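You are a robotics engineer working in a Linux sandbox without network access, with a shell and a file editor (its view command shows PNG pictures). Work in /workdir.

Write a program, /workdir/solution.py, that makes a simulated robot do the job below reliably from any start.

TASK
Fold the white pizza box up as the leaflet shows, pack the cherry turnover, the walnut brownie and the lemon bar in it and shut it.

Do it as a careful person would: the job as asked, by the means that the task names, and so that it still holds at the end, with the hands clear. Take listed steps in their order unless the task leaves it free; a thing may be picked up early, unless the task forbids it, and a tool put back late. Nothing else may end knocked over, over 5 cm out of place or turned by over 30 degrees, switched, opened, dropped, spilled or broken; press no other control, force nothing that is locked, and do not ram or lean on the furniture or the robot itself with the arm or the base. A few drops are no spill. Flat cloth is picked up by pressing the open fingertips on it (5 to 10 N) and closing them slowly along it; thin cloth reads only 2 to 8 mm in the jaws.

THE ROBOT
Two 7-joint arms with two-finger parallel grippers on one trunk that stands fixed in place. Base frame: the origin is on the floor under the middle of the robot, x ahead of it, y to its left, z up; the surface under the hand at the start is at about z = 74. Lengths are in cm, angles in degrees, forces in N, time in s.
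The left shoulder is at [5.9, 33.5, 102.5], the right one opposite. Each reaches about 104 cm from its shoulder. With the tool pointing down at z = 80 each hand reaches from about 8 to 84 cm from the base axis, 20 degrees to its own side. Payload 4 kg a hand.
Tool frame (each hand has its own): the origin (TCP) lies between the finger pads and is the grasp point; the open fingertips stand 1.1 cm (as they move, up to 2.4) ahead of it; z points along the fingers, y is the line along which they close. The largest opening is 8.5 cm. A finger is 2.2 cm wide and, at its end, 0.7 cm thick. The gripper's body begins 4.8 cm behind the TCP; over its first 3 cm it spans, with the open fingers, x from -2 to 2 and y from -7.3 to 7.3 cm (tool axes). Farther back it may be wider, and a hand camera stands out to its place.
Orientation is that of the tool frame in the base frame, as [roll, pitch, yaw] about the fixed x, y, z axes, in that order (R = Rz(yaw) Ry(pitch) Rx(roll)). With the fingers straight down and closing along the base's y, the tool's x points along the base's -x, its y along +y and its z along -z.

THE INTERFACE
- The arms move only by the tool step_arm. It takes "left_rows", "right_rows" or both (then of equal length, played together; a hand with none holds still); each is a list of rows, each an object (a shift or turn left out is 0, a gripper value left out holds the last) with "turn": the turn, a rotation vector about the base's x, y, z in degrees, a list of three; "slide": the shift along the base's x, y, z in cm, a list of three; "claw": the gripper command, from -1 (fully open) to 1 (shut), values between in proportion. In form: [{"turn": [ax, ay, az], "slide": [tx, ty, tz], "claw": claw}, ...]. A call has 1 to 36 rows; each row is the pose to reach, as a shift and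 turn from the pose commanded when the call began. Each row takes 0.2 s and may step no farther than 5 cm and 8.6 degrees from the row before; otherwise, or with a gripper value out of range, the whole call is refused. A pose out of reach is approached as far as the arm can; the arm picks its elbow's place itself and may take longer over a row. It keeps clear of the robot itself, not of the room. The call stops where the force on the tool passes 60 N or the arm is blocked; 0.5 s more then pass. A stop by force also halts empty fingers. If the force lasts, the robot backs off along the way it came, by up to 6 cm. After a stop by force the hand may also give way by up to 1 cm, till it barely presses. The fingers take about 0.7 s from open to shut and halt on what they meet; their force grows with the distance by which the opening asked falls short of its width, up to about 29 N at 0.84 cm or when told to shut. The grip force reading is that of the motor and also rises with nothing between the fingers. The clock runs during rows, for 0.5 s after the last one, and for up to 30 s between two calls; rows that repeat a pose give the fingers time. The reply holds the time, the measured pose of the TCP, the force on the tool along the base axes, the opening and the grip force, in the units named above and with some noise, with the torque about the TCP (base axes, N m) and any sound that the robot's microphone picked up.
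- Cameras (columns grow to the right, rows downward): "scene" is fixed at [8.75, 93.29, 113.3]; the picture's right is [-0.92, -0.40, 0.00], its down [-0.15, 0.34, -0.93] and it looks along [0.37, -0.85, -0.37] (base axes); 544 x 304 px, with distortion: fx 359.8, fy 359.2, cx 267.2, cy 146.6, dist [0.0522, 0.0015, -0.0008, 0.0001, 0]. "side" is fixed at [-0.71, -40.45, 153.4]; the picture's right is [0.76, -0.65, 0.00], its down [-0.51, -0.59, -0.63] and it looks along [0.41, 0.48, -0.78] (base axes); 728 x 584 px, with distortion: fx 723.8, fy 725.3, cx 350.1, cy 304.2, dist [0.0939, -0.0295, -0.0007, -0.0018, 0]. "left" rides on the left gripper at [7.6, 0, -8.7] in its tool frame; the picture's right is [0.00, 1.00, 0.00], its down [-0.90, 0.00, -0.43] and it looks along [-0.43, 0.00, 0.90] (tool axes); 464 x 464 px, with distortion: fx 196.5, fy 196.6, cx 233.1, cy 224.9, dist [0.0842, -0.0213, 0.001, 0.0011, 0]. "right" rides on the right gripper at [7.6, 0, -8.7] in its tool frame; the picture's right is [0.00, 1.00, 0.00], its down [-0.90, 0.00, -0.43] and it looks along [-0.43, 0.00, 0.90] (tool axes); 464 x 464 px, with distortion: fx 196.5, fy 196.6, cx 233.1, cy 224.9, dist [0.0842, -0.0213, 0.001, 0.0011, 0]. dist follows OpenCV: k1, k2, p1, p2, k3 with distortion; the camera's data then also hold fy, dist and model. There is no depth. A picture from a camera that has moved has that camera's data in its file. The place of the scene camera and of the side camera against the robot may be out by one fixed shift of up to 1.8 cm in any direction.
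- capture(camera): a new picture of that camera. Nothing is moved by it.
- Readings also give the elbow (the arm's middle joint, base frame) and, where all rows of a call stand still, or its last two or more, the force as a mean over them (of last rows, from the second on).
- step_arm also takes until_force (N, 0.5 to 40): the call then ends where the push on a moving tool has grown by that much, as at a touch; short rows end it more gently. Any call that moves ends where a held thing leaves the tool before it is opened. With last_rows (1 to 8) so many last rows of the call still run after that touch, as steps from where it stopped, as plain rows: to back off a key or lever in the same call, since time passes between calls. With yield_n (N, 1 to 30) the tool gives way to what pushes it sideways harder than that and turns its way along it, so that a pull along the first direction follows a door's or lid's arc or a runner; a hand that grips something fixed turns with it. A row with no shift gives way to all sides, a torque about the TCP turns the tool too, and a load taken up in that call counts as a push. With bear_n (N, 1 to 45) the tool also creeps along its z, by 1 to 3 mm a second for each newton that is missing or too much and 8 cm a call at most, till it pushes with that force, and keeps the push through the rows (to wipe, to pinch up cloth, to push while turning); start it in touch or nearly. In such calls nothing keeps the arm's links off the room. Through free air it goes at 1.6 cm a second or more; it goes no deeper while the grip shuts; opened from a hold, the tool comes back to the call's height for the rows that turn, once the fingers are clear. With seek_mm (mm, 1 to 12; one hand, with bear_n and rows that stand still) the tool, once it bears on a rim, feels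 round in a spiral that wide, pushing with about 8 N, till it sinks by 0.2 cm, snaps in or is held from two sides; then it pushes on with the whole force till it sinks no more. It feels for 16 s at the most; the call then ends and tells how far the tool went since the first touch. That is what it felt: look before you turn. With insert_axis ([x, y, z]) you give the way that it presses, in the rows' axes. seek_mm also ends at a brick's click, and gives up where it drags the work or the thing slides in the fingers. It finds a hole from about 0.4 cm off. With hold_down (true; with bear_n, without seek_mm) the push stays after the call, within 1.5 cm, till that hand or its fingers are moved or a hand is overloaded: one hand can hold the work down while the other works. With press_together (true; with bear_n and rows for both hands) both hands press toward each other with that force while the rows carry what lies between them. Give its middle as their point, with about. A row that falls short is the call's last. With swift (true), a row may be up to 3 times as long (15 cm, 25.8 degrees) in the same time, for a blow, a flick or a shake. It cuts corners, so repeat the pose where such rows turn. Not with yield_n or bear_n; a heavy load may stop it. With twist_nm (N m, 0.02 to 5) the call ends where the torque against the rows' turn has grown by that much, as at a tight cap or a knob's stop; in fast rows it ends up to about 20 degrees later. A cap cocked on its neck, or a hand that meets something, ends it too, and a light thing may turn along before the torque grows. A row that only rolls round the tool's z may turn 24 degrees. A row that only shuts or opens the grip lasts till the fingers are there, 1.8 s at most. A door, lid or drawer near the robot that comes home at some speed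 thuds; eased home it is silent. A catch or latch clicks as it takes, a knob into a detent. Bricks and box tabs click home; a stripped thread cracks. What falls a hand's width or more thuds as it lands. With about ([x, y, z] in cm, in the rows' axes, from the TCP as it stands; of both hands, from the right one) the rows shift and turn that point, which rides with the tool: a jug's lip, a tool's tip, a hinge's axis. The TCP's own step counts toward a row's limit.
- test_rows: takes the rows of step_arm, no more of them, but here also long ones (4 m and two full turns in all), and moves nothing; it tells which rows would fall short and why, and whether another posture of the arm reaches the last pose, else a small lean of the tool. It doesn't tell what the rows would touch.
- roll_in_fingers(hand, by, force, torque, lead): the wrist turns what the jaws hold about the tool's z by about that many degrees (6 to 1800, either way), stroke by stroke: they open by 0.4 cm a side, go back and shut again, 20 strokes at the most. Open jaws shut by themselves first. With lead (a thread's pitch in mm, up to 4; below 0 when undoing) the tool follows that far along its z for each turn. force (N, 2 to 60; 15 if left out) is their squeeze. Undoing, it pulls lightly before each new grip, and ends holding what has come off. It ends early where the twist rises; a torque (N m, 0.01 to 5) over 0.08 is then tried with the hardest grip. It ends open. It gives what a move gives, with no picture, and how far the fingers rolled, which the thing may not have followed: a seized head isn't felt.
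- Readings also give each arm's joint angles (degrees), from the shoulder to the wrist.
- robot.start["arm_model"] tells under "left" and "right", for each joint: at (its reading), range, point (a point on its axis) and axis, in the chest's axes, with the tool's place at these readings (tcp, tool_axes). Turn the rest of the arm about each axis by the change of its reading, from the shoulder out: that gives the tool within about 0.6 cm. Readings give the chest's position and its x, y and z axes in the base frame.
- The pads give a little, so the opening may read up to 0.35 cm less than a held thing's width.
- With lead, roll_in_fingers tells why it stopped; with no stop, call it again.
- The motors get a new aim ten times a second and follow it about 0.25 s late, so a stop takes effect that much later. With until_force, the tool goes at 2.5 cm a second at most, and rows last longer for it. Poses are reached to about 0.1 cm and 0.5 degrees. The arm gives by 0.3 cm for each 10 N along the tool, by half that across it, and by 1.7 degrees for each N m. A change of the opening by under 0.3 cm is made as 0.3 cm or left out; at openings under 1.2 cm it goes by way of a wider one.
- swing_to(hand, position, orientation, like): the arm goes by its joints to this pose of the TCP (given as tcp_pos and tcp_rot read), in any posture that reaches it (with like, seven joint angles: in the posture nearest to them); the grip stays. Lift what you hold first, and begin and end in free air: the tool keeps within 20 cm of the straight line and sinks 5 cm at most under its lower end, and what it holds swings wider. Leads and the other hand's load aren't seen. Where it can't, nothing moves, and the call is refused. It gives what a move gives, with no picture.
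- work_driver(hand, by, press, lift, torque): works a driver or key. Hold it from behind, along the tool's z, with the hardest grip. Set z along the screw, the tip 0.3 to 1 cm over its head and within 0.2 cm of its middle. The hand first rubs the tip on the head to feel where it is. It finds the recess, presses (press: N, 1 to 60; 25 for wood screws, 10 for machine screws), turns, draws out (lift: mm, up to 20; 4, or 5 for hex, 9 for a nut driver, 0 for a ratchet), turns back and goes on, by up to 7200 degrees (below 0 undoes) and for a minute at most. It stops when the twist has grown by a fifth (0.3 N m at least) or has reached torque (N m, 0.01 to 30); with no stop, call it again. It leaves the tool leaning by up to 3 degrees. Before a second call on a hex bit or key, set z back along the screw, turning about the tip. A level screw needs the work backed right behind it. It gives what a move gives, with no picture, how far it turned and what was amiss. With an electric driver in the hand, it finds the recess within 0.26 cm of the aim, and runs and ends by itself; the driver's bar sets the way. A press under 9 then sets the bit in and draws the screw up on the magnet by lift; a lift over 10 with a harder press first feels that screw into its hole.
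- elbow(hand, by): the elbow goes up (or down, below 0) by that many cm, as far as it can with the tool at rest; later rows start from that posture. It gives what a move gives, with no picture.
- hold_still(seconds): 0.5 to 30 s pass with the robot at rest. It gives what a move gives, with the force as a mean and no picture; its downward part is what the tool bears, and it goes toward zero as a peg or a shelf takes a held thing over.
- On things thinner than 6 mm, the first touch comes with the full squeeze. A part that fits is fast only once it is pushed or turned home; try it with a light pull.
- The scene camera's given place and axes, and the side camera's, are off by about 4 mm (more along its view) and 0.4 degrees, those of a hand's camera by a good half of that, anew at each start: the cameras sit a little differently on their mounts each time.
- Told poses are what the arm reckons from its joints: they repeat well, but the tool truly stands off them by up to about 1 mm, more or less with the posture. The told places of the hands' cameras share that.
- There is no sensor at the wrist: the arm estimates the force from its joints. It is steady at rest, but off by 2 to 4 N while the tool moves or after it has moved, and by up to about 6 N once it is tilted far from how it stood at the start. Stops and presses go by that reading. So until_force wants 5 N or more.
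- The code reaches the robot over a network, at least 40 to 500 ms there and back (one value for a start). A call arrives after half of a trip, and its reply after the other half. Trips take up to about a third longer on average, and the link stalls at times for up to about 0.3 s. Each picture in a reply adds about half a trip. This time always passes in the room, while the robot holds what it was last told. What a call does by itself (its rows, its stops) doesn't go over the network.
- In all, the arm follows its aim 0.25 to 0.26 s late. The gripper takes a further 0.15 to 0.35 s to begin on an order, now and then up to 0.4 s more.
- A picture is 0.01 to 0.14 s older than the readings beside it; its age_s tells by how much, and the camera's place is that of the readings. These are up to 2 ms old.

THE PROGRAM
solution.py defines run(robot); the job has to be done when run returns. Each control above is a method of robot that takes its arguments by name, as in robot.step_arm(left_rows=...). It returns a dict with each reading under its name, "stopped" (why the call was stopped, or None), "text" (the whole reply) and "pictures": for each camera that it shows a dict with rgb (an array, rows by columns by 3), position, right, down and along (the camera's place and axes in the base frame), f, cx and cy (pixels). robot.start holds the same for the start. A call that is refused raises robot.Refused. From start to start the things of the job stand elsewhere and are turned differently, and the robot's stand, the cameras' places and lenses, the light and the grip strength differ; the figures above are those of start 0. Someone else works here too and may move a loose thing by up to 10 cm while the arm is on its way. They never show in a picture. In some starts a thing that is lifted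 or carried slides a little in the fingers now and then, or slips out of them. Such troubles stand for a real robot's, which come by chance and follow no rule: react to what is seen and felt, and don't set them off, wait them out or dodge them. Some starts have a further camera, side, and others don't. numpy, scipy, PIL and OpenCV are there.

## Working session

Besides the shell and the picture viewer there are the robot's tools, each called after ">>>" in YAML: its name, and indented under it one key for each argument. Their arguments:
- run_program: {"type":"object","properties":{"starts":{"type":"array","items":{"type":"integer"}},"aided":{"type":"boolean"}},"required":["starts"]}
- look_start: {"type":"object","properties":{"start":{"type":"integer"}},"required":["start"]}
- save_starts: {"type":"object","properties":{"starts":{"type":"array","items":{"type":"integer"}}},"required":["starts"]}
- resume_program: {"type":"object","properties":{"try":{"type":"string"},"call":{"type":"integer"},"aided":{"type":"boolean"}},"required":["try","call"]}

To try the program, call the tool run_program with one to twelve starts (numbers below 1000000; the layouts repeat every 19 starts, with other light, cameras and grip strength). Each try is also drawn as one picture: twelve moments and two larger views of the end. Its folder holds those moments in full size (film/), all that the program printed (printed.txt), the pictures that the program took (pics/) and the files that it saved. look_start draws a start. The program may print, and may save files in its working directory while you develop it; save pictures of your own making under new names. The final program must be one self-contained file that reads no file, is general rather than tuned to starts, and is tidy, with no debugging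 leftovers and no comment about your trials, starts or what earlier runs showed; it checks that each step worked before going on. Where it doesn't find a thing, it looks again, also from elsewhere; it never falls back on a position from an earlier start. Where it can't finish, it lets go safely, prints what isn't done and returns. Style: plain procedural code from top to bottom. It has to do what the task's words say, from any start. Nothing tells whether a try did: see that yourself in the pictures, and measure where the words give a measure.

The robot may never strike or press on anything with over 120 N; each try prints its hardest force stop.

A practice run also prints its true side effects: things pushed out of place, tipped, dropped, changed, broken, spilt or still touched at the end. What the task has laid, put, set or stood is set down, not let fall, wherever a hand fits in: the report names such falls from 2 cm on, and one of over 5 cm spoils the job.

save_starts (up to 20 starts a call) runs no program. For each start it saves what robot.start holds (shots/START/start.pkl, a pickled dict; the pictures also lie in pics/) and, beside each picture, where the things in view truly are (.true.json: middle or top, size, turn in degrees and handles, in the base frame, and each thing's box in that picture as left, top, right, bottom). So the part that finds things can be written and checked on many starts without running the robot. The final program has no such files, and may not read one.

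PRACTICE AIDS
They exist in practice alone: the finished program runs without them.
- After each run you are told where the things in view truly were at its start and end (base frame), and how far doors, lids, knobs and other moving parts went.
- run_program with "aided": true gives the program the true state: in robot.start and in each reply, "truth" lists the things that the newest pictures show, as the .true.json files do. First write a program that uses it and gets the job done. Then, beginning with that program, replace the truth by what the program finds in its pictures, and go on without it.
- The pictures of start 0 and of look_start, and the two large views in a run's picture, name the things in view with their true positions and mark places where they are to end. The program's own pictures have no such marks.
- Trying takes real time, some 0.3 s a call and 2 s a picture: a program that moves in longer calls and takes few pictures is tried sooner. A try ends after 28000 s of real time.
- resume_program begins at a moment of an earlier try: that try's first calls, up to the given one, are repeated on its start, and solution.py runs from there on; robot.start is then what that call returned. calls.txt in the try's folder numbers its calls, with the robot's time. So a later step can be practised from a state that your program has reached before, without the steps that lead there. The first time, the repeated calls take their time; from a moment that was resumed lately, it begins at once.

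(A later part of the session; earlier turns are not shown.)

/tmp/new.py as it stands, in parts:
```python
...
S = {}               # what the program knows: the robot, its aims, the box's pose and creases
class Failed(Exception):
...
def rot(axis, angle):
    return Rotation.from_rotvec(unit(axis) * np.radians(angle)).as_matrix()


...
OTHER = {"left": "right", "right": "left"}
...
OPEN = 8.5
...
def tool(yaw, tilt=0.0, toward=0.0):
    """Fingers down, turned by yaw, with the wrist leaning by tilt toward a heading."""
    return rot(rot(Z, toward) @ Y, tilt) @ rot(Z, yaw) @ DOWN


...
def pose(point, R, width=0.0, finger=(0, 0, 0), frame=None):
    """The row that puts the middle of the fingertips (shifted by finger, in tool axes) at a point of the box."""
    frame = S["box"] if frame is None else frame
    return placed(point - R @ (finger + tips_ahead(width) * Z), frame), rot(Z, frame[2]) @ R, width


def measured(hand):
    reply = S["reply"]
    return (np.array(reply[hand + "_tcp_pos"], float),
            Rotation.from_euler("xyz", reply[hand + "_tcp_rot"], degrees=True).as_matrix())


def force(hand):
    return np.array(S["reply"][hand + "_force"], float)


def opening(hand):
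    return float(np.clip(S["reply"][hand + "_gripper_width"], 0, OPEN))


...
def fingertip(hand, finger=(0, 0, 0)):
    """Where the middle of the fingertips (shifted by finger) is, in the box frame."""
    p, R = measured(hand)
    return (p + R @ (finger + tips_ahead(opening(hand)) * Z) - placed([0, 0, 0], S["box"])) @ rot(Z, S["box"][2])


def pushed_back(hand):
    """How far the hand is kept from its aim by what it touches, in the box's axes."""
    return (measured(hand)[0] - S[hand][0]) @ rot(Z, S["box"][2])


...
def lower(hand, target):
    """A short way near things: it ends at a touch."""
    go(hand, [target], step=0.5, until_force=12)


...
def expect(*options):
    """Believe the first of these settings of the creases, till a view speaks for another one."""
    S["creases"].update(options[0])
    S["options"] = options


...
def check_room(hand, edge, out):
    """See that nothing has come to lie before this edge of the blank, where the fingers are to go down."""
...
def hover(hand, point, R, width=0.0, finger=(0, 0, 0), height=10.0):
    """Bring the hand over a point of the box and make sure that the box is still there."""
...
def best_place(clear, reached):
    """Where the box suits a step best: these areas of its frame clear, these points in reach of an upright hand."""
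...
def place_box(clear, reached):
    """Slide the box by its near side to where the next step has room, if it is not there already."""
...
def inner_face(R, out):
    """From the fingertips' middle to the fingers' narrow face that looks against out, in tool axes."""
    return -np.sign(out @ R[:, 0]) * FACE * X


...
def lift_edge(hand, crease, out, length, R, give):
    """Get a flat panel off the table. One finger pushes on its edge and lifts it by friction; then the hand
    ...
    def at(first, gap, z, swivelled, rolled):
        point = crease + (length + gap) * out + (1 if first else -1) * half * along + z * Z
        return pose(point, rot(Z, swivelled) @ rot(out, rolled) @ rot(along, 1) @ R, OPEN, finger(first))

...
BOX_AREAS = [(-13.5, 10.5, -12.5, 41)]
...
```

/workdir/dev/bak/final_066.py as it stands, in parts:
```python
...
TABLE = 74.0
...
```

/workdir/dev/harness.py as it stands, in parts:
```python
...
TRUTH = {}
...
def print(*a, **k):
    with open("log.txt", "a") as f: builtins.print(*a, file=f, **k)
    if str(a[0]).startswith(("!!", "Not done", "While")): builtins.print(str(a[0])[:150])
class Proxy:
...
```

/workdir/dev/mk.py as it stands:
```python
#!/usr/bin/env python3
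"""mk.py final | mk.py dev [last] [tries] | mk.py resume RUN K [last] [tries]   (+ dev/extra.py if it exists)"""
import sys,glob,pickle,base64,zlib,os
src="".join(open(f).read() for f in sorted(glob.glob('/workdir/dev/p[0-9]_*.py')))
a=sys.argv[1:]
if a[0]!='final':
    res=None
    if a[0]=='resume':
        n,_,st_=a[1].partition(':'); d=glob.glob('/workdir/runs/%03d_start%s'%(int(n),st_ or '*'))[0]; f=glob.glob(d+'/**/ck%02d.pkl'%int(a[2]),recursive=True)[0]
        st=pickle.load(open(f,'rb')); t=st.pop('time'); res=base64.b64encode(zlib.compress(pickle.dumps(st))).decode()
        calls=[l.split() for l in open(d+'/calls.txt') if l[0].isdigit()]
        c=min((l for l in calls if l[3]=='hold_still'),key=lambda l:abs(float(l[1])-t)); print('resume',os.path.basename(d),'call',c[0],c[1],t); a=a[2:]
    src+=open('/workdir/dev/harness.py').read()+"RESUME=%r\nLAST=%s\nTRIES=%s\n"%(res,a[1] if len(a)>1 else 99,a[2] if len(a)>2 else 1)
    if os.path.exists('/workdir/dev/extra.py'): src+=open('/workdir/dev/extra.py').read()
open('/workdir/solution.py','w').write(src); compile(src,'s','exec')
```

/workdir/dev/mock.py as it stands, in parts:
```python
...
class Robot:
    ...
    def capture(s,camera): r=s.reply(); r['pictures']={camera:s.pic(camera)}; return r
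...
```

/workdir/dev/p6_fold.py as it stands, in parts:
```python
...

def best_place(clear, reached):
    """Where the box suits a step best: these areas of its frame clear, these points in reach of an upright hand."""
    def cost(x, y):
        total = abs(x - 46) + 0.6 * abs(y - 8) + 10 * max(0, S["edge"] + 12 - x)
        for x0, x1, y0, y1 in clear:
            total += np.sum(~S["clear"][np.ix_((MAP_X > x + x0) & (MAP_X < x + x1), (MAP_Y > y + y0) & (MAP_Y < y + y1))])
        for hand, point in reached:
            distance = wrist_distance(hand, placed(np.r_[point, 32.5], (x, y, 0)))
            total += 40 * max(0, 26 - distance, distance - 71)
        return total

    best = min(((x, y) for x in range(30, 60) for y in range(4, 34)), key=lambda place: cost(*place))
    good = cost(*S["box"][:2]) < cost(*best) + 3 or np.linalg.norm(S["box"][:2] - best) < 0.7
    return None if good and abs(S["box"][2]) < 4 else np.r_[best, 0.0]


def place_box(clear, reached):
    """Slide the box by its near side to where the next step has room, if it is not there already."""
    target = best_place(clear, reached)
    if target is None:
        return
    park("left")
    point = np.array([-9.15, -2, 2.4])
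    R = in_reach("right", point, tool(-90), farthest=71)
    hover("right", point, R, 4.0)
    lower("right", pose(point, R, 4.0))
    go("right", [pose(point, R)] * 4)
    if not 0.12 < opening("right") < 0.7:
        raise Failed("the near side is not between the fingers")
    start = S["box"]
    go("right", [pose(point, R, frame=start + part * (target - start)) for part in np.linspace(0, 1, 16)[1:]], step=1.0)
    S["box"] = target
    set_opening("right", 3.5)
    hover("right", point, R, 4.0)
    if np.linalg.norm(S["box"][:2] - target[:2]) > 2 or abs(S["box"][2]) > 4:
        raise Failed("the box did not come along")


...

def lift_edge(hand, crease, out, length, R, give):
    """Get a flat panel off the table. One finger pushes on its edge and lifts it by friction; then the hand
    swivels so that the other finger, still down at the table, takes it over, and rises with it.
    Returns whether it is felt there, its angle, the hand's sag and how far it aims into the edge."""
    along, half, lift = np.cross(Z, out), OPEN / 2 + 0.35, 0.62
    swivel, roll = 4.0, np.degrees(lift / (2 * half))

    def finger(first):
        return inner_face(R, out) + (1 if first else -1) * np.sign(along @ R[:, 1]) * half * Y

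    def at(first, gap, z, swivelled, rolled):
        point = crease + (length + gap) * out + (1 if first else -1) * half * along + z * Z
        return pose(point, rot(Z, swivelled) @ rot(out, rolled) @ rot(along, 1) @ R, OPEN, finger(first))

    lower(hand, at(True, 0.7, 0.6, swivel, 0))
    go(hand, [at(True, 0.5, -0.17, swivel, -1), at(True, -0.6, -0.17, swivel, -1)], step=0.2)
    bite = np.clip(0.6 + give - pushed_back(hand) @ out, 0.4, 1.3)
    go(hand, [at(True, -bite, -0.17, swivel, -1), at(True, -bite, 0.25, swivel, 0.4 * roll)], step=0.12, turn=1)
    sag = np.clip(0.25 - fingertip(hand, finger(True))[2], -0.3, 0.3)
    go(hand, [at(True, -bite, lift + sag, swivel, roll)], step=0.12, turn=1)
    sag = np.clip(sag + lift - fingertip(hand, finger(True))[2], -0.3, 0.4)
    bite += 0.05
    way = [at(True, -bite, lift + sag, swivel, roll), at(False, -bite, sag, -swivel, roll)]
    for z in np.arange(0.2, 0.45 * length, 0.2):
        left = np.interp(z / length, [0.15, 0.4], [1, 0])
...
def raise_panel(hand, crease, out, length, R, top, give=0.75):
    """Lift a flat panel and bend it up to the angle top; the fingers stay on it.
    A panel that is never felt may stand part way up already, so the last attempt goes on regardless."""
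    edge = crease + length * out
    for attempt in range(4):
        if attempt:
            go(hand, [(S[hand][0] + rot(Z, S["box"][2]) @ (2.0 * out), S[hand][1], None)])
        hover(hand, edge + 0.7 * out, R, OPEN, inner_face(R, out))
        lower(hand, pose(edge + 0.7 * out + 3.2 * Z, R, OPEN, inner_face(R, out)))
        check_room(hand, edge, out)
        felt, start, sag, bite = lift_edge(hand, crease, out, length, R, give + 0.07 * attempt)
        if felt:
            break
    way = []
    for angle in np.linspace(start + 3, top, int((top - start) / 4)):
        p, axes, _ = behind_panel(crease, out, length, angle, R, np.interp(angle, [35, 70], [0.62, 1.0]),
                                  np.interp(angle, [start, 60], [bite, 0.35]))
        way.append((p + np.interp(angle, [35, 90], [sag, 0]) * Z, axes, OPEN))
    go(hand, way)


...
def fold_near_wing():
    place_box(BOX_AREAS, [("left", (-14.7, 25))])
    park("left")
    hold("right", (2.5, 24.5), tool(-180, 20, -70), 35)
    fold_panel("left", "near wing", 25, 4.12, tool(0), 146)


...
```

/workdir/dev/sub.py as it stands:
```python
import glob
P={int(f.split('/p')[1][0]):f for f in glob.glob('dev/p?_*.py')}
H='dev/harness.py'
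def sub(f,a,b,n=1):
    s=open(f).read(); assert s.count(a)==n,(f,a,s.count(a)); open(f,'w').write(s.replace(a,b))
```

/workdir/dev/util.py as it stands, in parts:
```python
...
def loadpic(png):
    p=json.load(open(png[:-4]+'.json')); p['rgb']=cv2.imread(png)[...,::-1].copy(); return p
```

View /tmp/m.png

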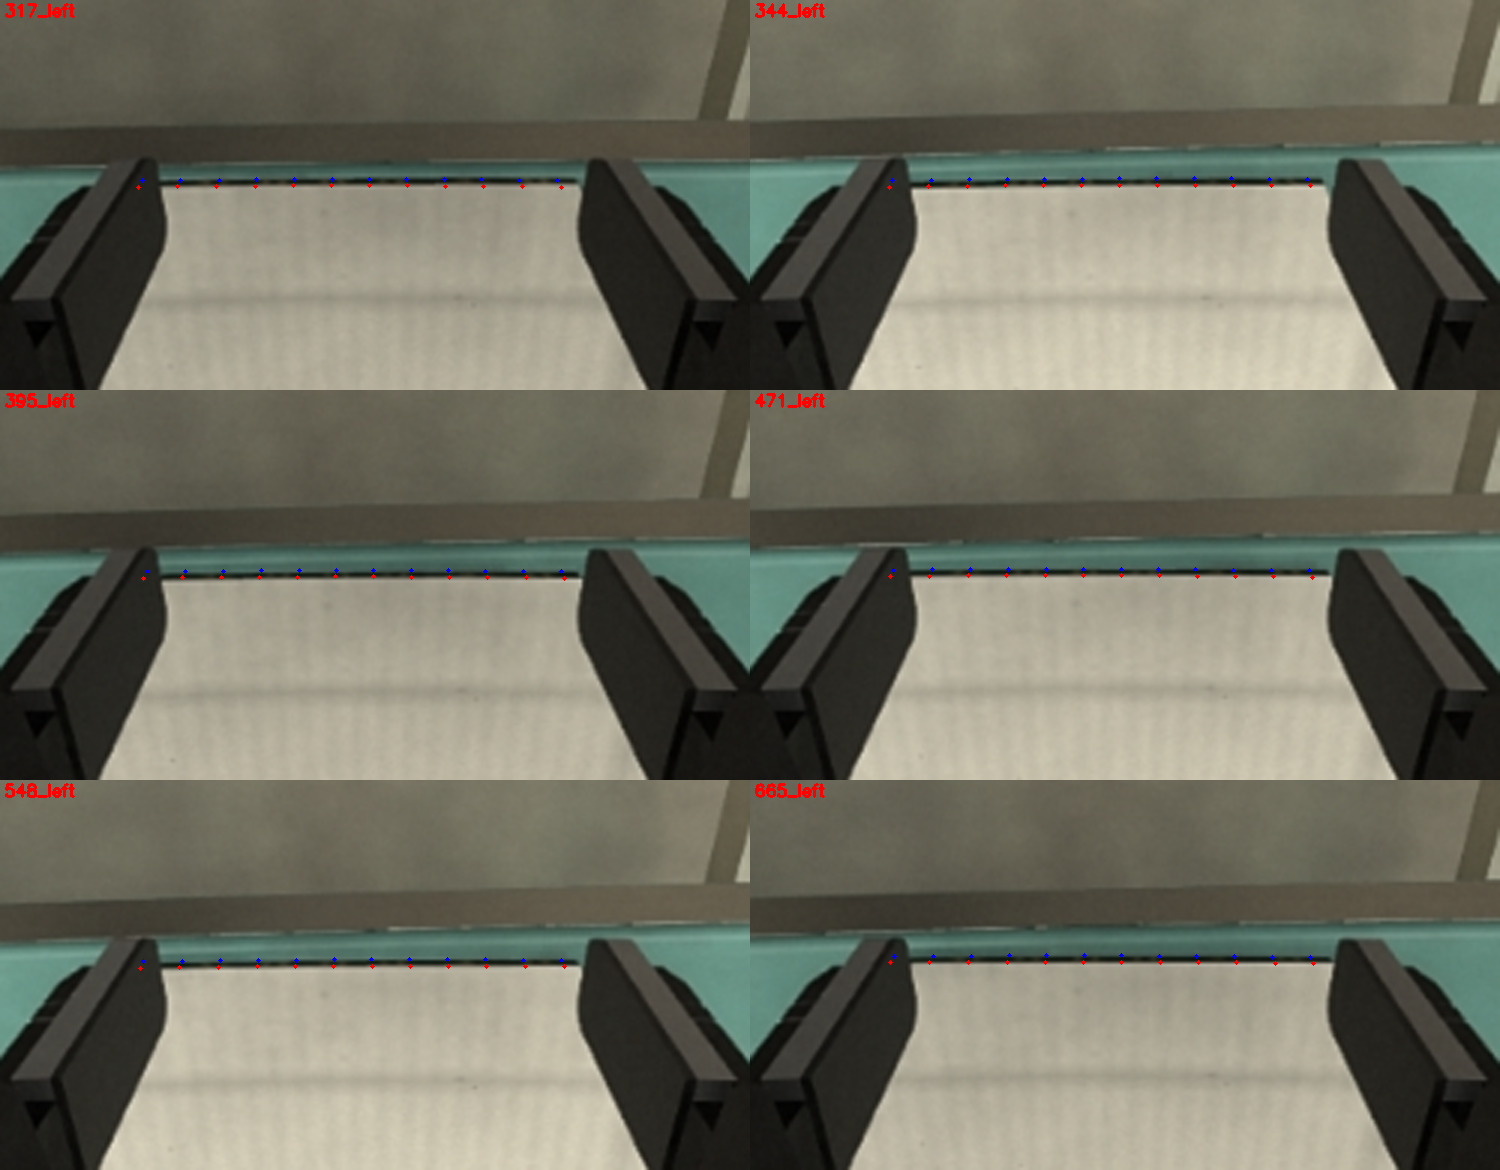

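```bash
cd /workdir && cat > dev/extra.py <<'EOF'
_go, _play = go, play
DRY = [2]
def play(hand, rows, **o):
    if DRY[0]:
        DRY[0] -= 1; S[hand] = rows[-1][:2]; return None
    return _play(hand, rows, **o)
def go(hand, way, **k):
    r = _go(hand, way, **k)
    f = sys._getframe(1)
    if f.f_code.co_name == "lift_edge" and "finger" in f.f_locals:
        L = f.f_locals; edge = L["crease"] + L["length"] * L["out"]
        def rel(first):
            d = fingertip(hand, L["finger"](first)) - edge; return "(%.2f %.2f)" % (d @ L["out"], d[2])
        S["robot"].capture(camera="side")
        w = TRUTH.get("left lid wing") if "left lid wing" in TRUTH["fresh"] else None
        print("      1st", rel(True), "2nd", rel(False), "back %.2f up %.2f" % (pushed_back(hand) @ L["out"], pushed_back(hand)[2]), force(hand), "w %.2f" % opening(hand), w and (w["now"], w["centre"]), "R", force("right"), S["reply"]["left_joint angles"])
    return r
def run(robot):
    S.update(robot=Proxy(robot), reply=robot.start, packed={}, load=False, clicks=0)
    state = pickle.loads(zlib.decompress(base64.b64decode(RESUME))); state.pop("k"); S.update(state)
    S.update(box=np.array([48.67, 8.94, -1.70]), holder=None, mount={'left': np.array([-0.06,  0.18, -0.03, -0.07,  0.07,  0.07]), 'right': np.array([ 0.15,  0.4 ,  0.29, -0.22, -0.02,  0.24])})
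    for h in OTHER: S[h] = measured(h)
    expect({})
    crease, out, R = np.array([-8.7, 25, 0]), -X, tool(0)
    felt = lift_edge("left", crease, out, 4.12, R, 0.75 + 0.14)[0]
    edge = crease + 4.12 * out
    if not felt:
        go("left", [(S["left"][0] + rot(Z, S["box"][2]) @ (2.0 * out), S["left"][1], None)])
        hover("left", edge + 0.7 * out, R, OPEN, inner_face(R, out))
        lower("left", pose(edge + 0.7 * out + 3.2 * Z, R, OPEN, inner_face(R, out)))
        check_room("left", edge, out)
        lift_edge("left", crease, out, 4.12, R, 0.75 + 0.21)
EOF
python3 dev/mk.py resume 67:254 8 8 1
```

```text
resume 067_start254 call 272 703.4 703.4
```

>>> resume_program:
  try: "066_start254"
  call: 300
  aided: true

```text
start 254: the program ran to its end; ended at 843 s after 27 calls; force stops 0; side effects: pie box lid is still touched; picture: runs/069_start254/film.png
truly, at the start (base frame, cm): white pizza box middle [58.0, 19.6, 74.1], turned 17.0 degrees; cherry turnover middle [51.0, -17.2, 75.0], turned 29.0 degrees; white pizza box inside top [57.9, 19.8, 74.3], turned 17.0 degrees; walnut brownie middle [68.2, -24.4, 74.9], turned 85.0 degrees; lemon bar middle [58.8, -7.1, 75.0], turned 150.0 degrees; white pizza box left back ear middle [43.4, 27.7, 74.1], turned to 0.0 degrees (shut 90.0, open 0.0); white pizza box left side middle [46.9, 16.2, 74.1], turned to 0.0 degrees (shut 90.0, open 0.0); white pizza box back wall middle [54.4, 31.2, 74.1], turned to -0.0 degrees (shut 90.0, open 0.0); white pizza box left lid wing middle [40.8, 39.4, 74.1], turned to 0.0 degrees (shut 90.0, open 0.0); white pizza box lid middle [51.0, 42.2, 74.1], turned to 0.0 degrees (shut 90.0, open 0.0); white pizza box left front ear middle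 [50.5, 4.5, 74.1], turned to -0.0 degrees (shut 90.0, open 0.0); white pizza box right back ear middle [65.5, 34.5, 74.1], turned to 0.0 degrees (shut 90.0, open 0.0); white pizza box right side middle [69.0, 23.0, 74.1], turned to 0.0 degrees (shut 90.0, open 0.0); white pizza box front wall middle [61.5, 8.1, 74.1], turned to -0.0 degrees (shut 90.0, open 0.0); white pizza box wall top middle [62.3, 5.5, 74.1], turned to -0.0 degrees (shut 90.0, open 0.0); white pizza box right lid wing middle [61.0, 45.6, 74.1], turned to 0.0 degrees (shut 90.0, open 0.0)
truly, at the end (base frame, cm): white pizza box middle [48.8, 8.9, 74.2], turned -1.0 degrees; cherry turnover middle [51.0, -17.2, 75.0], turned 29.0 degrees; white pizza box lid middle [49.3, 32.5, 74.1], turned to 0.1 degrees (shut 90.0, open 0.0); white pizza box left lid wing middle [38.7, 33.0, 74.1], turned to 0.1 degrees (shut 90.0, open 0.0); white pizza box right lid wing middle [58.1, 32.6, 76.0], turned to 86.8 degrees (shut 90.0, open 0.0); white pizza box back wall middle [49.1, 20.9, 74.1], turned to -0.1 degrees (shut 90.0, open 0.0); white pizza box lid flap middle [49.5, 43.6, 74.1], turned to 0.2 degrees (shut 90.0, open 0.0); white pizza box right back ear middle [55.5, 17.9, 76.5], turned to 94.0 degrees (shut 90.0, open 0.0); white pizza box left back ear middle [42.6, 18.1, 76.6], turned to 94.6 degrees (shut 90.0, open 0.0); white pizza box right side middle [58.0, 8.7, 76.6], turned to 90.1 degrees (shut 90.0, open 0.0); white pizza box left side middle [39.7, 9.0, 76.6], turned to 89.7 degrees (shut 90.0, open 0.0); white pizza box inner wall middle [48.7, -0.1, 76.5], turned to 84.8 degrees (shut 90.0, open 0.0); white pizza box wall top middle [48.7, -0.5, 78.9], turned to 94.3 degrees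 (shut 90.0, open 0.0); box leaflet middle [87.2, 9.7, 87.3], turned -88.0 degrees
truly, parts that move: white pizza box left back ear turns from 90 (shut) to 0 (open) degrees: 0 at the start, 0 to 94.7 on the way, 94.6 at the end; white pizza box left side turns from 90 (shut) to 0 (open) degrees: 0 at the start, 0 to 89.8 on the way, 89.7 at the end; white pizza box back wall turns from 90 (shut) to 0 (open) degrees: -0 at the start, -0.1 to -0 on the way, -0.1 at the end; white pizza box left lid wing turns from 90 (shut) to 0 (open) degrees: 0 at the start, 0 to 0.1 on the way, 0.1 at the end; white pizza box lid turns from 90 (shut) to 0 (open) degrees: 0 at the start, 0 to 0.1 on the way, 0.1 at the end; white pizza box left front ear turns from 90 (shut) to 0 (open) degrees: -0 at the start, -0 to -0 on the way, -0 at the end; white pizza box right back ear turns from 90 (shut) to 0 (open) degrees: 0 at the start, 0 to 94 on the way, 94 at the end; white pizza box right side turns from 90 (shut) to 0 (open) degrees: 0 at the start, 0 to 90.1 on the way, 90.1 at the end
```

```bash
cd /workdir && cp dev/bak/final_066.py solution.py; cut -c1-250 $(find runs/069_start254 -name log.txt)
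```

```text
      1st (0.47 -0.23) 2nd (0.95 -0.07) back 0.97 up -0.04 [-14.    2.2   0.7] w 8.50 (0.1, [38.7, 33.0, 74.1]) R [ 4.9  2.8 24.9] [-27.1, 41.2, -34.9, 135.4, 70.2, 24.7, 109.8]
      1st (0.48 -0.25) 2nd (0.93 -0.39) back 0.89 up -0.39 [-12.6  -0.9  -7.5] w 8.40 (0.1, [38.7, 33.0, 74.1]) R [ 4.8  2.4 25. ] [-29.8, 41.7, -35.7, 135.4, 69.6, 23.5, 112.4]
      1st (-0.00 0.59) 2nd (0.76 -0.06) back 0.56 up -0.31 [-8.   1.  -7.3] w 8.44 (0.1, [38.7, 33.0, 74.1]) R [ 4.5  2.5 25.1] [-35.4, 42.1, -39.1, 134.8, 65.5, 23.1, 117.7]
      1st (1.13 0.60) 2nd (0.75 -0.06) back 1.16 up -0.29 [-16.2   0.   -4.5] w 8.40 (0.1, [38.7, 33.0, 74.1]) R [ 4.6  2.4 25.3] [-37.7, 43.5, -42.3, 134.2, 64.4, 26.4, 125.9]
      1st (-1.30 2.10) 2nd (-1.32 2.12) back 0.04 up -0.02 [-0.4  0.7 -1.2] w 8.50 (0.1, [38.7, 33.0, 74.1]) R [ 4.4  2.6 25. ] [-33.6, 40.2, -43.0, 131.9, 61.7, 30.0, 122.3]
   lift [ 0.   35.97  0.33  0.57] held 0.04
   look l t=820 [48.71  8.91 -1.59] err [-0.19  0.01 -0.62] moved 0.1 81/0.96 IW=85 LBE=95 LS=90 RBE=94 RLW=87 RS=90 WT=94
      1st (0.46 -0.22) 2nd (0.90 -0.07) back 0.94 up -0.04 [-14.8   1.9   3.9] w 8.50 (0.1, [38.7, 33.0, 74.1]) R [ 4.7  2.6 25. ] [-27.0, 41.1, -34.8, 135.4, 69.9, 24.5, 110.3]
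      1st (0.46 -0.17) 2nd (0.90 -0.30) back 0.95 up -0.31 [-13.4   0.7  -4.9] w 8.44 (0.1, [38.7, 33.0, 74.1]) R [ 4.4  2.7 25.2] [-30.0, 42.0, -36.5, 134.8, 67.7, 24.6, 114.1]
      1st (-0.02 0.59) 2nd (0.75 -0.08) back 0.65 up -0.32 [-7.3  1.6 -7. ] w 8.44 (0.1, [38.7, 33.0, 74.1]) R [ 4.   2.1 25.7] [-35.3, 42.0, -38.9, 134.8, 65.2, 22.9, 117.8]
      1st (1.09 0.57) 2nd (0.73 -0.10) back 1.23 up -0.32 [-15.8  -1.8  -4.3] w 8.36 (0.1, [38.7, 33.0, 74.1]) R [ 4.4  2.5 25.2] [-37.6, 43.3, -42.0, 134.4, 64.4, 25.9, 125.7]
      1st (-1.37 2.16) 2nd (-1.39 2.13) back 0.07 up 0.02 [-0.9  1.6 -2.1] w 8.50 (0.1, [38.7, 33.0, 74.1]) R [ 4.1  2.2 25.3] [-33.8, 40.2, -43.1, 131.7, 61.0, 30.1, 122.9]
   lift [ 0.   35.97  0.33  0.67] held 0.07
```

```bash
cd /workdir
cat > dev/t18.py <<'EOF'
import sys,glob,json,re; sys.path.insert(0,'dev')
from util import *
from multiprocessing import Pool
np.set_printoptions(precision=2,suppress=True,linewidth=200)
G={}; exec(open('dev/bak/final_066.py').read(),G); S=G['S']
def one(d):
    S.update(mount={},creases=dict.fromkeys(G['PANELS'],0),edge=0,options=({},))
    fs=sorted(glob.glob(d+'/pics/*.png'))
    G['first_sight']({f[:-4].split('_')[-1]:loadpic(f) for f in fs if '/000_' in f})
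    views=[]
    for f in [f for f in fs if '/000_' not in f][:6]:
        v=G['view_of'](loadpic(f),f[:-4].split('_')[-1]); b=G['box_in'](v)
        if b is None: continue
        S['box']=b; views.append(v)
    G['calibrate'](views); G['map_table'](views)
    st=int(d.split('start')[1])
    return st%19,st,S['box'],S['edge'],G['placed']([[-13.97,-4.6,0],[-13.97,4.6,0]],S['box'])[:,0]-S['edge']
if __name__=='__main__':
    for r in sorted(Pool(4).map(one,sorted(glob.glob('runs/065_*')+glob.glob('runs/066_*'))),key=lambda r:r[:2]): print(*r)
EOF
OMP_NUM_THREADS=1 python3 dev/t18.py
```

```text
0 247 [41.26 11.97 20.07] 21.5 [8.22 5.06]
1 248 [34.58  7.17  7.12] 21.5 [-0.21 -1.35]
2 249 [58.92 25.9  25.  ] 31.5 [16.7  12.81]
3 250 [41.63 13.85  5.61] 26.5 [1.68 0.78]
4 251 [50.17  8.75  9.15] 26.5 [10.61  9.15]
5 252 [ 49.31  17.84 -15.69] 31.0 [3.62 6.11]
6 253 [ 47.71  16.88 -13.44] 26.5 [6.55 8.69]
7 254 [57.98 19.72 16.99] 36.5 [9.47 6.78]
8 255 [46.   19.87  3.4 ] 26.5 [5.83 5.28]
9 256 [52.56 17.1  15.32] 36.5 [3.8  1.37]
10 238 [48.88 23.47 19.73] 26.5 [10.78  7.67]
10 238 [48.87 23.46 19.61] 26.5 [10.75  7.67]
10 257 [48.93 23.46 19.87] 26.5 [10.86  7.73]
11 239 [42.06 21.05 11.85] 21.5 [7.83 5.94]
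12 240 [39.31 22.16 -3.46] 21.0 [4.09 4.64]
13 241 [59.69 16.26 -4.11] 31.0 [14.43 15.09]
14 242 [51.42 12.12 10.46] 31.5 [7.02 5.35]
15 243 [41.13 18.14  3.39] 26.5 [0.95 0.41]
16 244 [45.01 13.4   0.21] 31.5 [-0.45 -0.48]
17 245 [44.6  24.31 15.17] 26.5 [5.82 3.42]
18 246 [ 52.72  15.05 -23.75] 31.5 [ 6.58 10.28]
```

```bash
cd /workdir && python3 - <<'EOF'
import sys; sys.path.insert(0,'dev')
from sub import *
sub(P[6],'''def lift_edge(hand, crease, out, length, R, give):
    """Get a flat panel off the table. One finger pushes on its edge and lifts it by friction; then the hand
    swivels so that the other finger, still down at the table, takes it over, and rises with it.
''','''def lift_edge(hand, crease, out, length, R, give, low):
    """Get a flat panel off the table. One finger comes in at the height low, pushes on its edge and lifts it by
    friction; then the hand swivels so that the other finger, still down at the table, takes it over, and rises.
''')
sub(P[6],'''    go(hand, [at(True, 0.5, -0.17, swivel, -1), at(True, -0.6, -0.17, swivel, -1)], step=0.2)
''','''    go(hand, [at(True, gap, z, swivel, -1) for gap, z in ((0.5, low), (-0.09, low), (-0.6, -0.17))], step=0.2)
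''')
sub(P[6],'''    """Lift a flat panel and bend it up to the angle top; the fingers stay on it.
    A panel that is never felt may stand part way up already, so the last attempt goes on regardless."""
    edge = crease + length * out
    for attempt in range(4):
''','''    """Lift a flat panel and bend it up to the angle top; the fingers stay on it.
    Every other attempt comes in just above the table, in case the fingers catch on the table's own edge.
    A panel that is never felt may stand part way up already, so the last attempt goes on regardless."""
    edge = crease + length * out
    for attempt, low in enumerate((-0.17, 0.1, -0.17, 0.1)):
''')
sub(P[6],'give + 0.07 * attempt)','give + 0.07 * attempt, low)')
sub(P[6],'''def best_place(clear, reached):
    """Where the box suits a step best: these areas of its frame clear, these points in reach of an upright hand."""''','''def best_place(clear, reached, inset):
    """Where the box suits a step best: these areas of its frame clear, these points in reach of an upright hand,
    and its middle line at least inset from the table's edge."""''')
sub(P[6],'S["edge"] + 12 - x','S["edge"] + inset - x')
sub(P[6],'def place_box(clear, reached):','def place_box(clear, reached, inset=12):')
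sub(P[6],'best_place(clear, reached)\n    if target','best_place(clear, reached, inset)\n    if target')
sub(P[6],'place_box(BOX_AREAS, [("left", (-14.7, 25))])','place_box(BOX_AREAS, [("left", (-14.7, 25))], inset=14.5)')
s=open('dev/extra.py').read()
s=s.replace('0.75 + 0.14)','0.75 + 0.14, -0.17)').replace('0.75 + 0.21)','0.75 + 0.07, 0.1)')
open('dev/extra.py','w').write(s)
EOF
python3 dev/mk.py resume 67:254 8 8 1
```

```text
resume 067_start254 call 272 703.4 703.4
```

>>> resume_program:
  try: "066_start254"
  call: 300
  aided: true

```text
start 254: the program ran to its end; ended at 843 s after 27 calls; force stops 0; side effects: pie box lid is still touched; pie box left dust is still touched; picture: runs/070_start254/film.png
truly, at the start (base frame, cm): white pizza box middle [58.0, 19.6, 74.1], turned 17.0 degrees; cherry turnover middle [51.0, -17.2, 75.0], turned 29.0 degrees; white pizza box inside top [57.9, 19.8, 74.3], turned 17.0 degrees; walnut brownie middle [68.2, -24.4, 74.9], turned 85.0 degrees; lemon bar middle [58.8, -7.1, 75.0], turned 150.0 degrees; white pizza box left back ear middle [43.4, 27.7, 74.1], turned to 0.0 degrees (shut 90.0, open 0.0); white pizza box left side middle [46.9, 16.2, 74.1], turned to 0.0 degrees (shut 90.0, open 0.0); white pizza box back wall middle [54.4, 31.2, 74.1], turned to -0.0 degrees (shut 90.0, open 0.0); white pizza box left lid wing middle [40.8, 39.4, 74.1], turned to 0.0 degrees (shut 90.0, open 0.0); white pizza box lid middle [51.0, 42.2, 74.1], turned to 0.0 degrees (shut 90.0, open 0.0); white pizza box left front ear middle [50.5, 4.5, 74.1], turned to -0.0 degrees (shut 90.0, open 0.0); white pizza box right back ear middle [65.5, 34.5, 74.1], turned to 0.0 degrees (shut 90.0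, open 0.0); white pizza box right side middle [69.0, 23.0, 74.1], turned to 0.0 degrees (shut 90.0, open 0.0); white pizza box front wall middle [61.5, 8.1, 74.1], turned to -0.0 degrees (shut 90.0, open 0.0); white pizza box wall top middle [62.3, 5.5, 74.1], turned to -0.0 degrees (shut 90.0, open 0.0); white pizza box right lid wing middle [61.0, 45.6, 74.1], turned to 0.0 degrees (shut 90.0, open 0.0)
truly, at the end (base frame, cm): white pizza box middle [48.9, 8.8, 74.2], turned -2.0 degrees; cherry turnover middle [51.0, -17.2, 75.0], turned 29.0 degrees; white pizza box lid middle [49.5, 32.5, 74.1], turned to 0.1 degrees (shut 90.0, open 0.0); white pizza box left lid wing middle [39.3, 33.1, 75.2], turned to 34.1 degrees (shut 90.0, open 0.0); white pizza box right lid wing middle [58.3, 32.5, 76.0], turned to 86.8 degrees (shut 90.0, open 0.0); white pizza box back wall middle [49.2, 20.9, 74.1], turned to -0.1 degrees (shut 90.0, open 0.0); white pizza box lid flap middle [49.8, 43.6, 74.1], turned to 0.2 degrees (shut 90.0, open 0.0); white pizza box right back ear middle [55.6, 17.8, 76.5], turned to 94.0 degrees (shut 90.0, open 0.0); white pizza box left back ear middle [42.7, 18.1, 76.6], turned to 94.6 degrees (shut 90.0, open 0.0); white pizza box right side middle [58.0, 8.6, 76.6], turned to 90.1 degrees (shut 90.0, open 0.0); white pizza box left side middle [39.7, 9.1, 76.6], turned to 89.7 degrees (shut 90.0, open 0.0); white pizza box inner wall middle [48.6, -0.1, 76.5], turned to 84.8 degrees (shut 90.0, open 0.0); white pizza box wall top middle [48.6, -0.5, 78.9], turned to 94.3 degrees (shut 90.0, open 0.0); box leaflet middle [87.2, 9.7, 87.3], turned -88.0 degrees
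truly, parts that move: white pizza box left back ear turns from 90 (shut) to 0 (open) degrees: 0 at the start, 0 to 94.7 on the way, 94.6 at the end; white pizza box left side turns from 90 (shut) to 0 (open) degrees: 0 at the start, 0 to 89.8 on the way, 89.7 at the end; white pizza box back wall turns from 90 (shut) to 0 (open) degrees: -0 at the start, -0.1 to -0 on the way, -0.1 at the end; white pizza box left lid wing turns from 90 (shut) to 0 (open) degrees: 0 at the start, 0 to 34.1 on the way, 34.1 at the end; white pizza box lid turns from 90 (shut) to 0 (open) degrees: 0 at the start, 0 to 0.1 on the way, 0.1 at the end; white pizza box left front ear turns from 90 (shut) to 0 (open) degrees: -0 at the start, -0 to -0 on the way, -0 at the end; white pizza box right back ear turns from 90 (shut) to 0 (open) degrees: 0 at the start, 0 to 94 on the way, 94 at the end; white pizza box right side turns from 90 (shut) to 0 (open) degrees: 0 at the start, 0 to 90.1 on the way, 90.1 at the end
```

```bash
cd /workdir && cp dev/bak/final_066.py solution.py; cut -c1-170 $(find runs/070_start254 -name log.txt)
```

```text
      1st (0.47 -0.23) 2nd (0.95 -0.07) back 0.97 up -0.04 [-14.    2.2   0.7] w 8.50 (0.1, [38.7, 33.0, 74.1]) R [ 4.9  2.8 24.9] [-27.1, 41.2, -34.9, 135.4, 70.2, 24.7,
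      1st (0.48 -0.20) 2nd (0.96 -0.38) back 0.90 up -0.37 [-12.   -0.8  -6.8] w 8.44 (0.1, [38.7, 33.0, 74.1]) R [ 4.8  2.7 24.9] [-30.4, 42.0, -36.3, 135.1, 68.6, 24.0,
      1st (0.01 0.61) 2nd (0.76 -0.05) back 0.57 up -0.29 [-7.3  0.1 -7.9] w 8.44 (0.1, [38.7, 33.0, 74.1]) R [ 4.5  2.4 25.1] [-35.7, 42.1, -39.3, 134.7, 65.3, 23.3, 118
      1st (1.15 0.66) 2nd (0.75 -0.03) back 1.17 up -0.24 [-15.2   0.2  -3.9] w 8.40 (0.1, [38.7, 33.0, 74.1]) R [ 4.9  2.6 24.9] [-38.2, 43.5, -42.6, 134.2, 64.3, 26.4, 
      1st (-1.31 2.16) 2nd (-1.33 2.20) back 0.03 up 0.07 [-0.6  0.7 -1.9] w 8.50 (0.1, [38.7, 33.0, 74.1]) R [ 4.4  2.2 25.1] [-33.6, 40.0, -43.0, 131.9, 61.6, 30.1, 122
   lift [ 0.   35.97  0.31  0.57] held 0.03
   look l t=820 [48.68  8.9  -1.64] err [-0.22  0.   -0.67] moved 0.0 80/0.98 IW=85 LBE=95 LS=90 RBE=94 RLW=87 RS=90 WT=94
      1st (-0.13 -0.03) 2nd (0.42 0.10) back 0.42 up 0.13 [-7.3  0.8  5.9] w 8.50 (0.0, [38.7, 33.0, 74.1]) R [ 4.8  2.4 25.1] [-27.1, 41.0, -35.0, 134.9, 69.5, 24.5, 110
      1st (-0.16 0.16) 2nd (0.35 -0.02) back 0.76 up -0.05 [-10.8   0.6   2.3] w 8.50 (2.3, [38.7, 33.0, 74.2]) R [ 4.5  2.3 25.5] [-30.5, 41.6, -36.8, 134.5, 67.6, 24.2,
      1st (-0.22 0.57) 2nd (0.31 0.02) back 0.71 up -0.09 [-9.1 -0.5 -0.2] w 8.50 (7.9, [38.8, 33.0, 74.4]) R [ 4.7  2.7 24.7] [-34.8, 42.4, -39.6, 134.0, 64.7, 24.4, 119
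      1st (0.26 0.65) 2nd (-0.21 0.01) back 0.74 up -0.09 [-11.   -0.4   0.1] w 8.47 (7.8, [38.9, 33.1, 74.4]) R [ 6.8  2.9 25.2] [-37.5, 43.7, -42.5, 133.2, 64.1, 26.7, 
      1st (-0.92 1.83) 2nd (-0.92 1.78) back 0.90 up -0.13 [-14.1   2.6  -0.7] w 8.50 (33.9, [39.3, 33.1, 75.2]) R [ 6.7  2.2 23.7] [-33.8, 40.8, -42.8, 131.9, 61.1, 30.1
   lift [ 1.   35.97  0.15  1.05] held 0.90
```

```bash
cd /workdir && rm -f dev/extra.py && python3 dev/mk.py final && OMP_NUM_THREADS=1 timeout 500 python3 dev/mock.py 2>&1 | tail -3; cp solution.py dev/bak/final_071.py; diff dev/bak/final_066.py solution.py; grep -nE "open\(|pickle|truth|import |start [0-9]|runs/" solution.py; awk 'length>130' solution.py | wc -l
```

```text
The box is folded, packed and shut.
mock ended: t=1039 calls=418 real=12
703,704c703,705
< def best_place(clear, reached):
<     """Where the box suits a step best: these areas of its frame clear, these points in reach of an upright hand."""
---
> def best_place(clear, reached, inset):
>     """Where the box suits a step best: these areas of its frame clear, these points in reach of an upright hand,
>     and its middle line at least inset from the table's edge."""
706c707
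<         total = abs(x - 46) + 0.6 * abs(y - 8) + 10 * max(0, S["edge"] + 12 - x)
---
>         total = abs(x - 46) + 0.6 * abs(y - 8) + 10 * max(0, S["edge"] + inset - x)
719c720
< def place_box(clear, reached):
---
> def place_box(clear, reached, inset=12):
721c722
<     target = best_place(clear, reached)
---
>     target = best_place(clear, reached, inset)
761,763c762,764
< def lift_edge(hand, crease, out, length, R, give):
<     """Get a flat panel off the table. One finger pushes on its edge and lifts it by friction; then the hand
<     swivels so that the other finger, still down at the table, takes it over, and rises with it.
---
> def lift_edge(hand, crease, out, length, R, give, low):
>     """Get a flat panel off the table. One finger comes in at the height low, pushes on its edge and lifts it by
>     friction; then the hand swivels so that the other finger, still down at the table, takes it over, and rises.
776c777
<     go(hand, [at(True, 0.5, -0.17, swivel, -1), at(True, -0.6, -0.17, swivel, -1)], step=0.2)
---
>     go(hand, [at(True, gap, z, swivel, -1) for gap, z in ((0.5, low), (-0.09, low), (-0.6, -0.17))], step=0.2)
793a795
>     Every other attempt comes in just above the table, in case the fingers catch on the table's own edge.
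796c798
<     for attempt in range(4):
---
>     for attempt, low in enumerate((-0.17, 0.1, -0.17, 0.1)):
802c804
<         felt, start, sag, bite = lift_edge(hand, crease, out, length, R, give + 0.07 * attempt)
---
>         felt, start, sag, bite = lift_edge(hand, crease, out, length, R, give + 0.07 * attempt, low)
1014c1016
<     place_box(BOX_AREAS, [("left", (-14.7, 25))])
---
>     place_box(BOX_AREAS, [("left", (-14.7, 25))], inset=14.5)
7:import cv2
8:import numpy as np
9:from scipy.optimize import least_squares
10:from scipy.spatial.transform import Rotation
1
```

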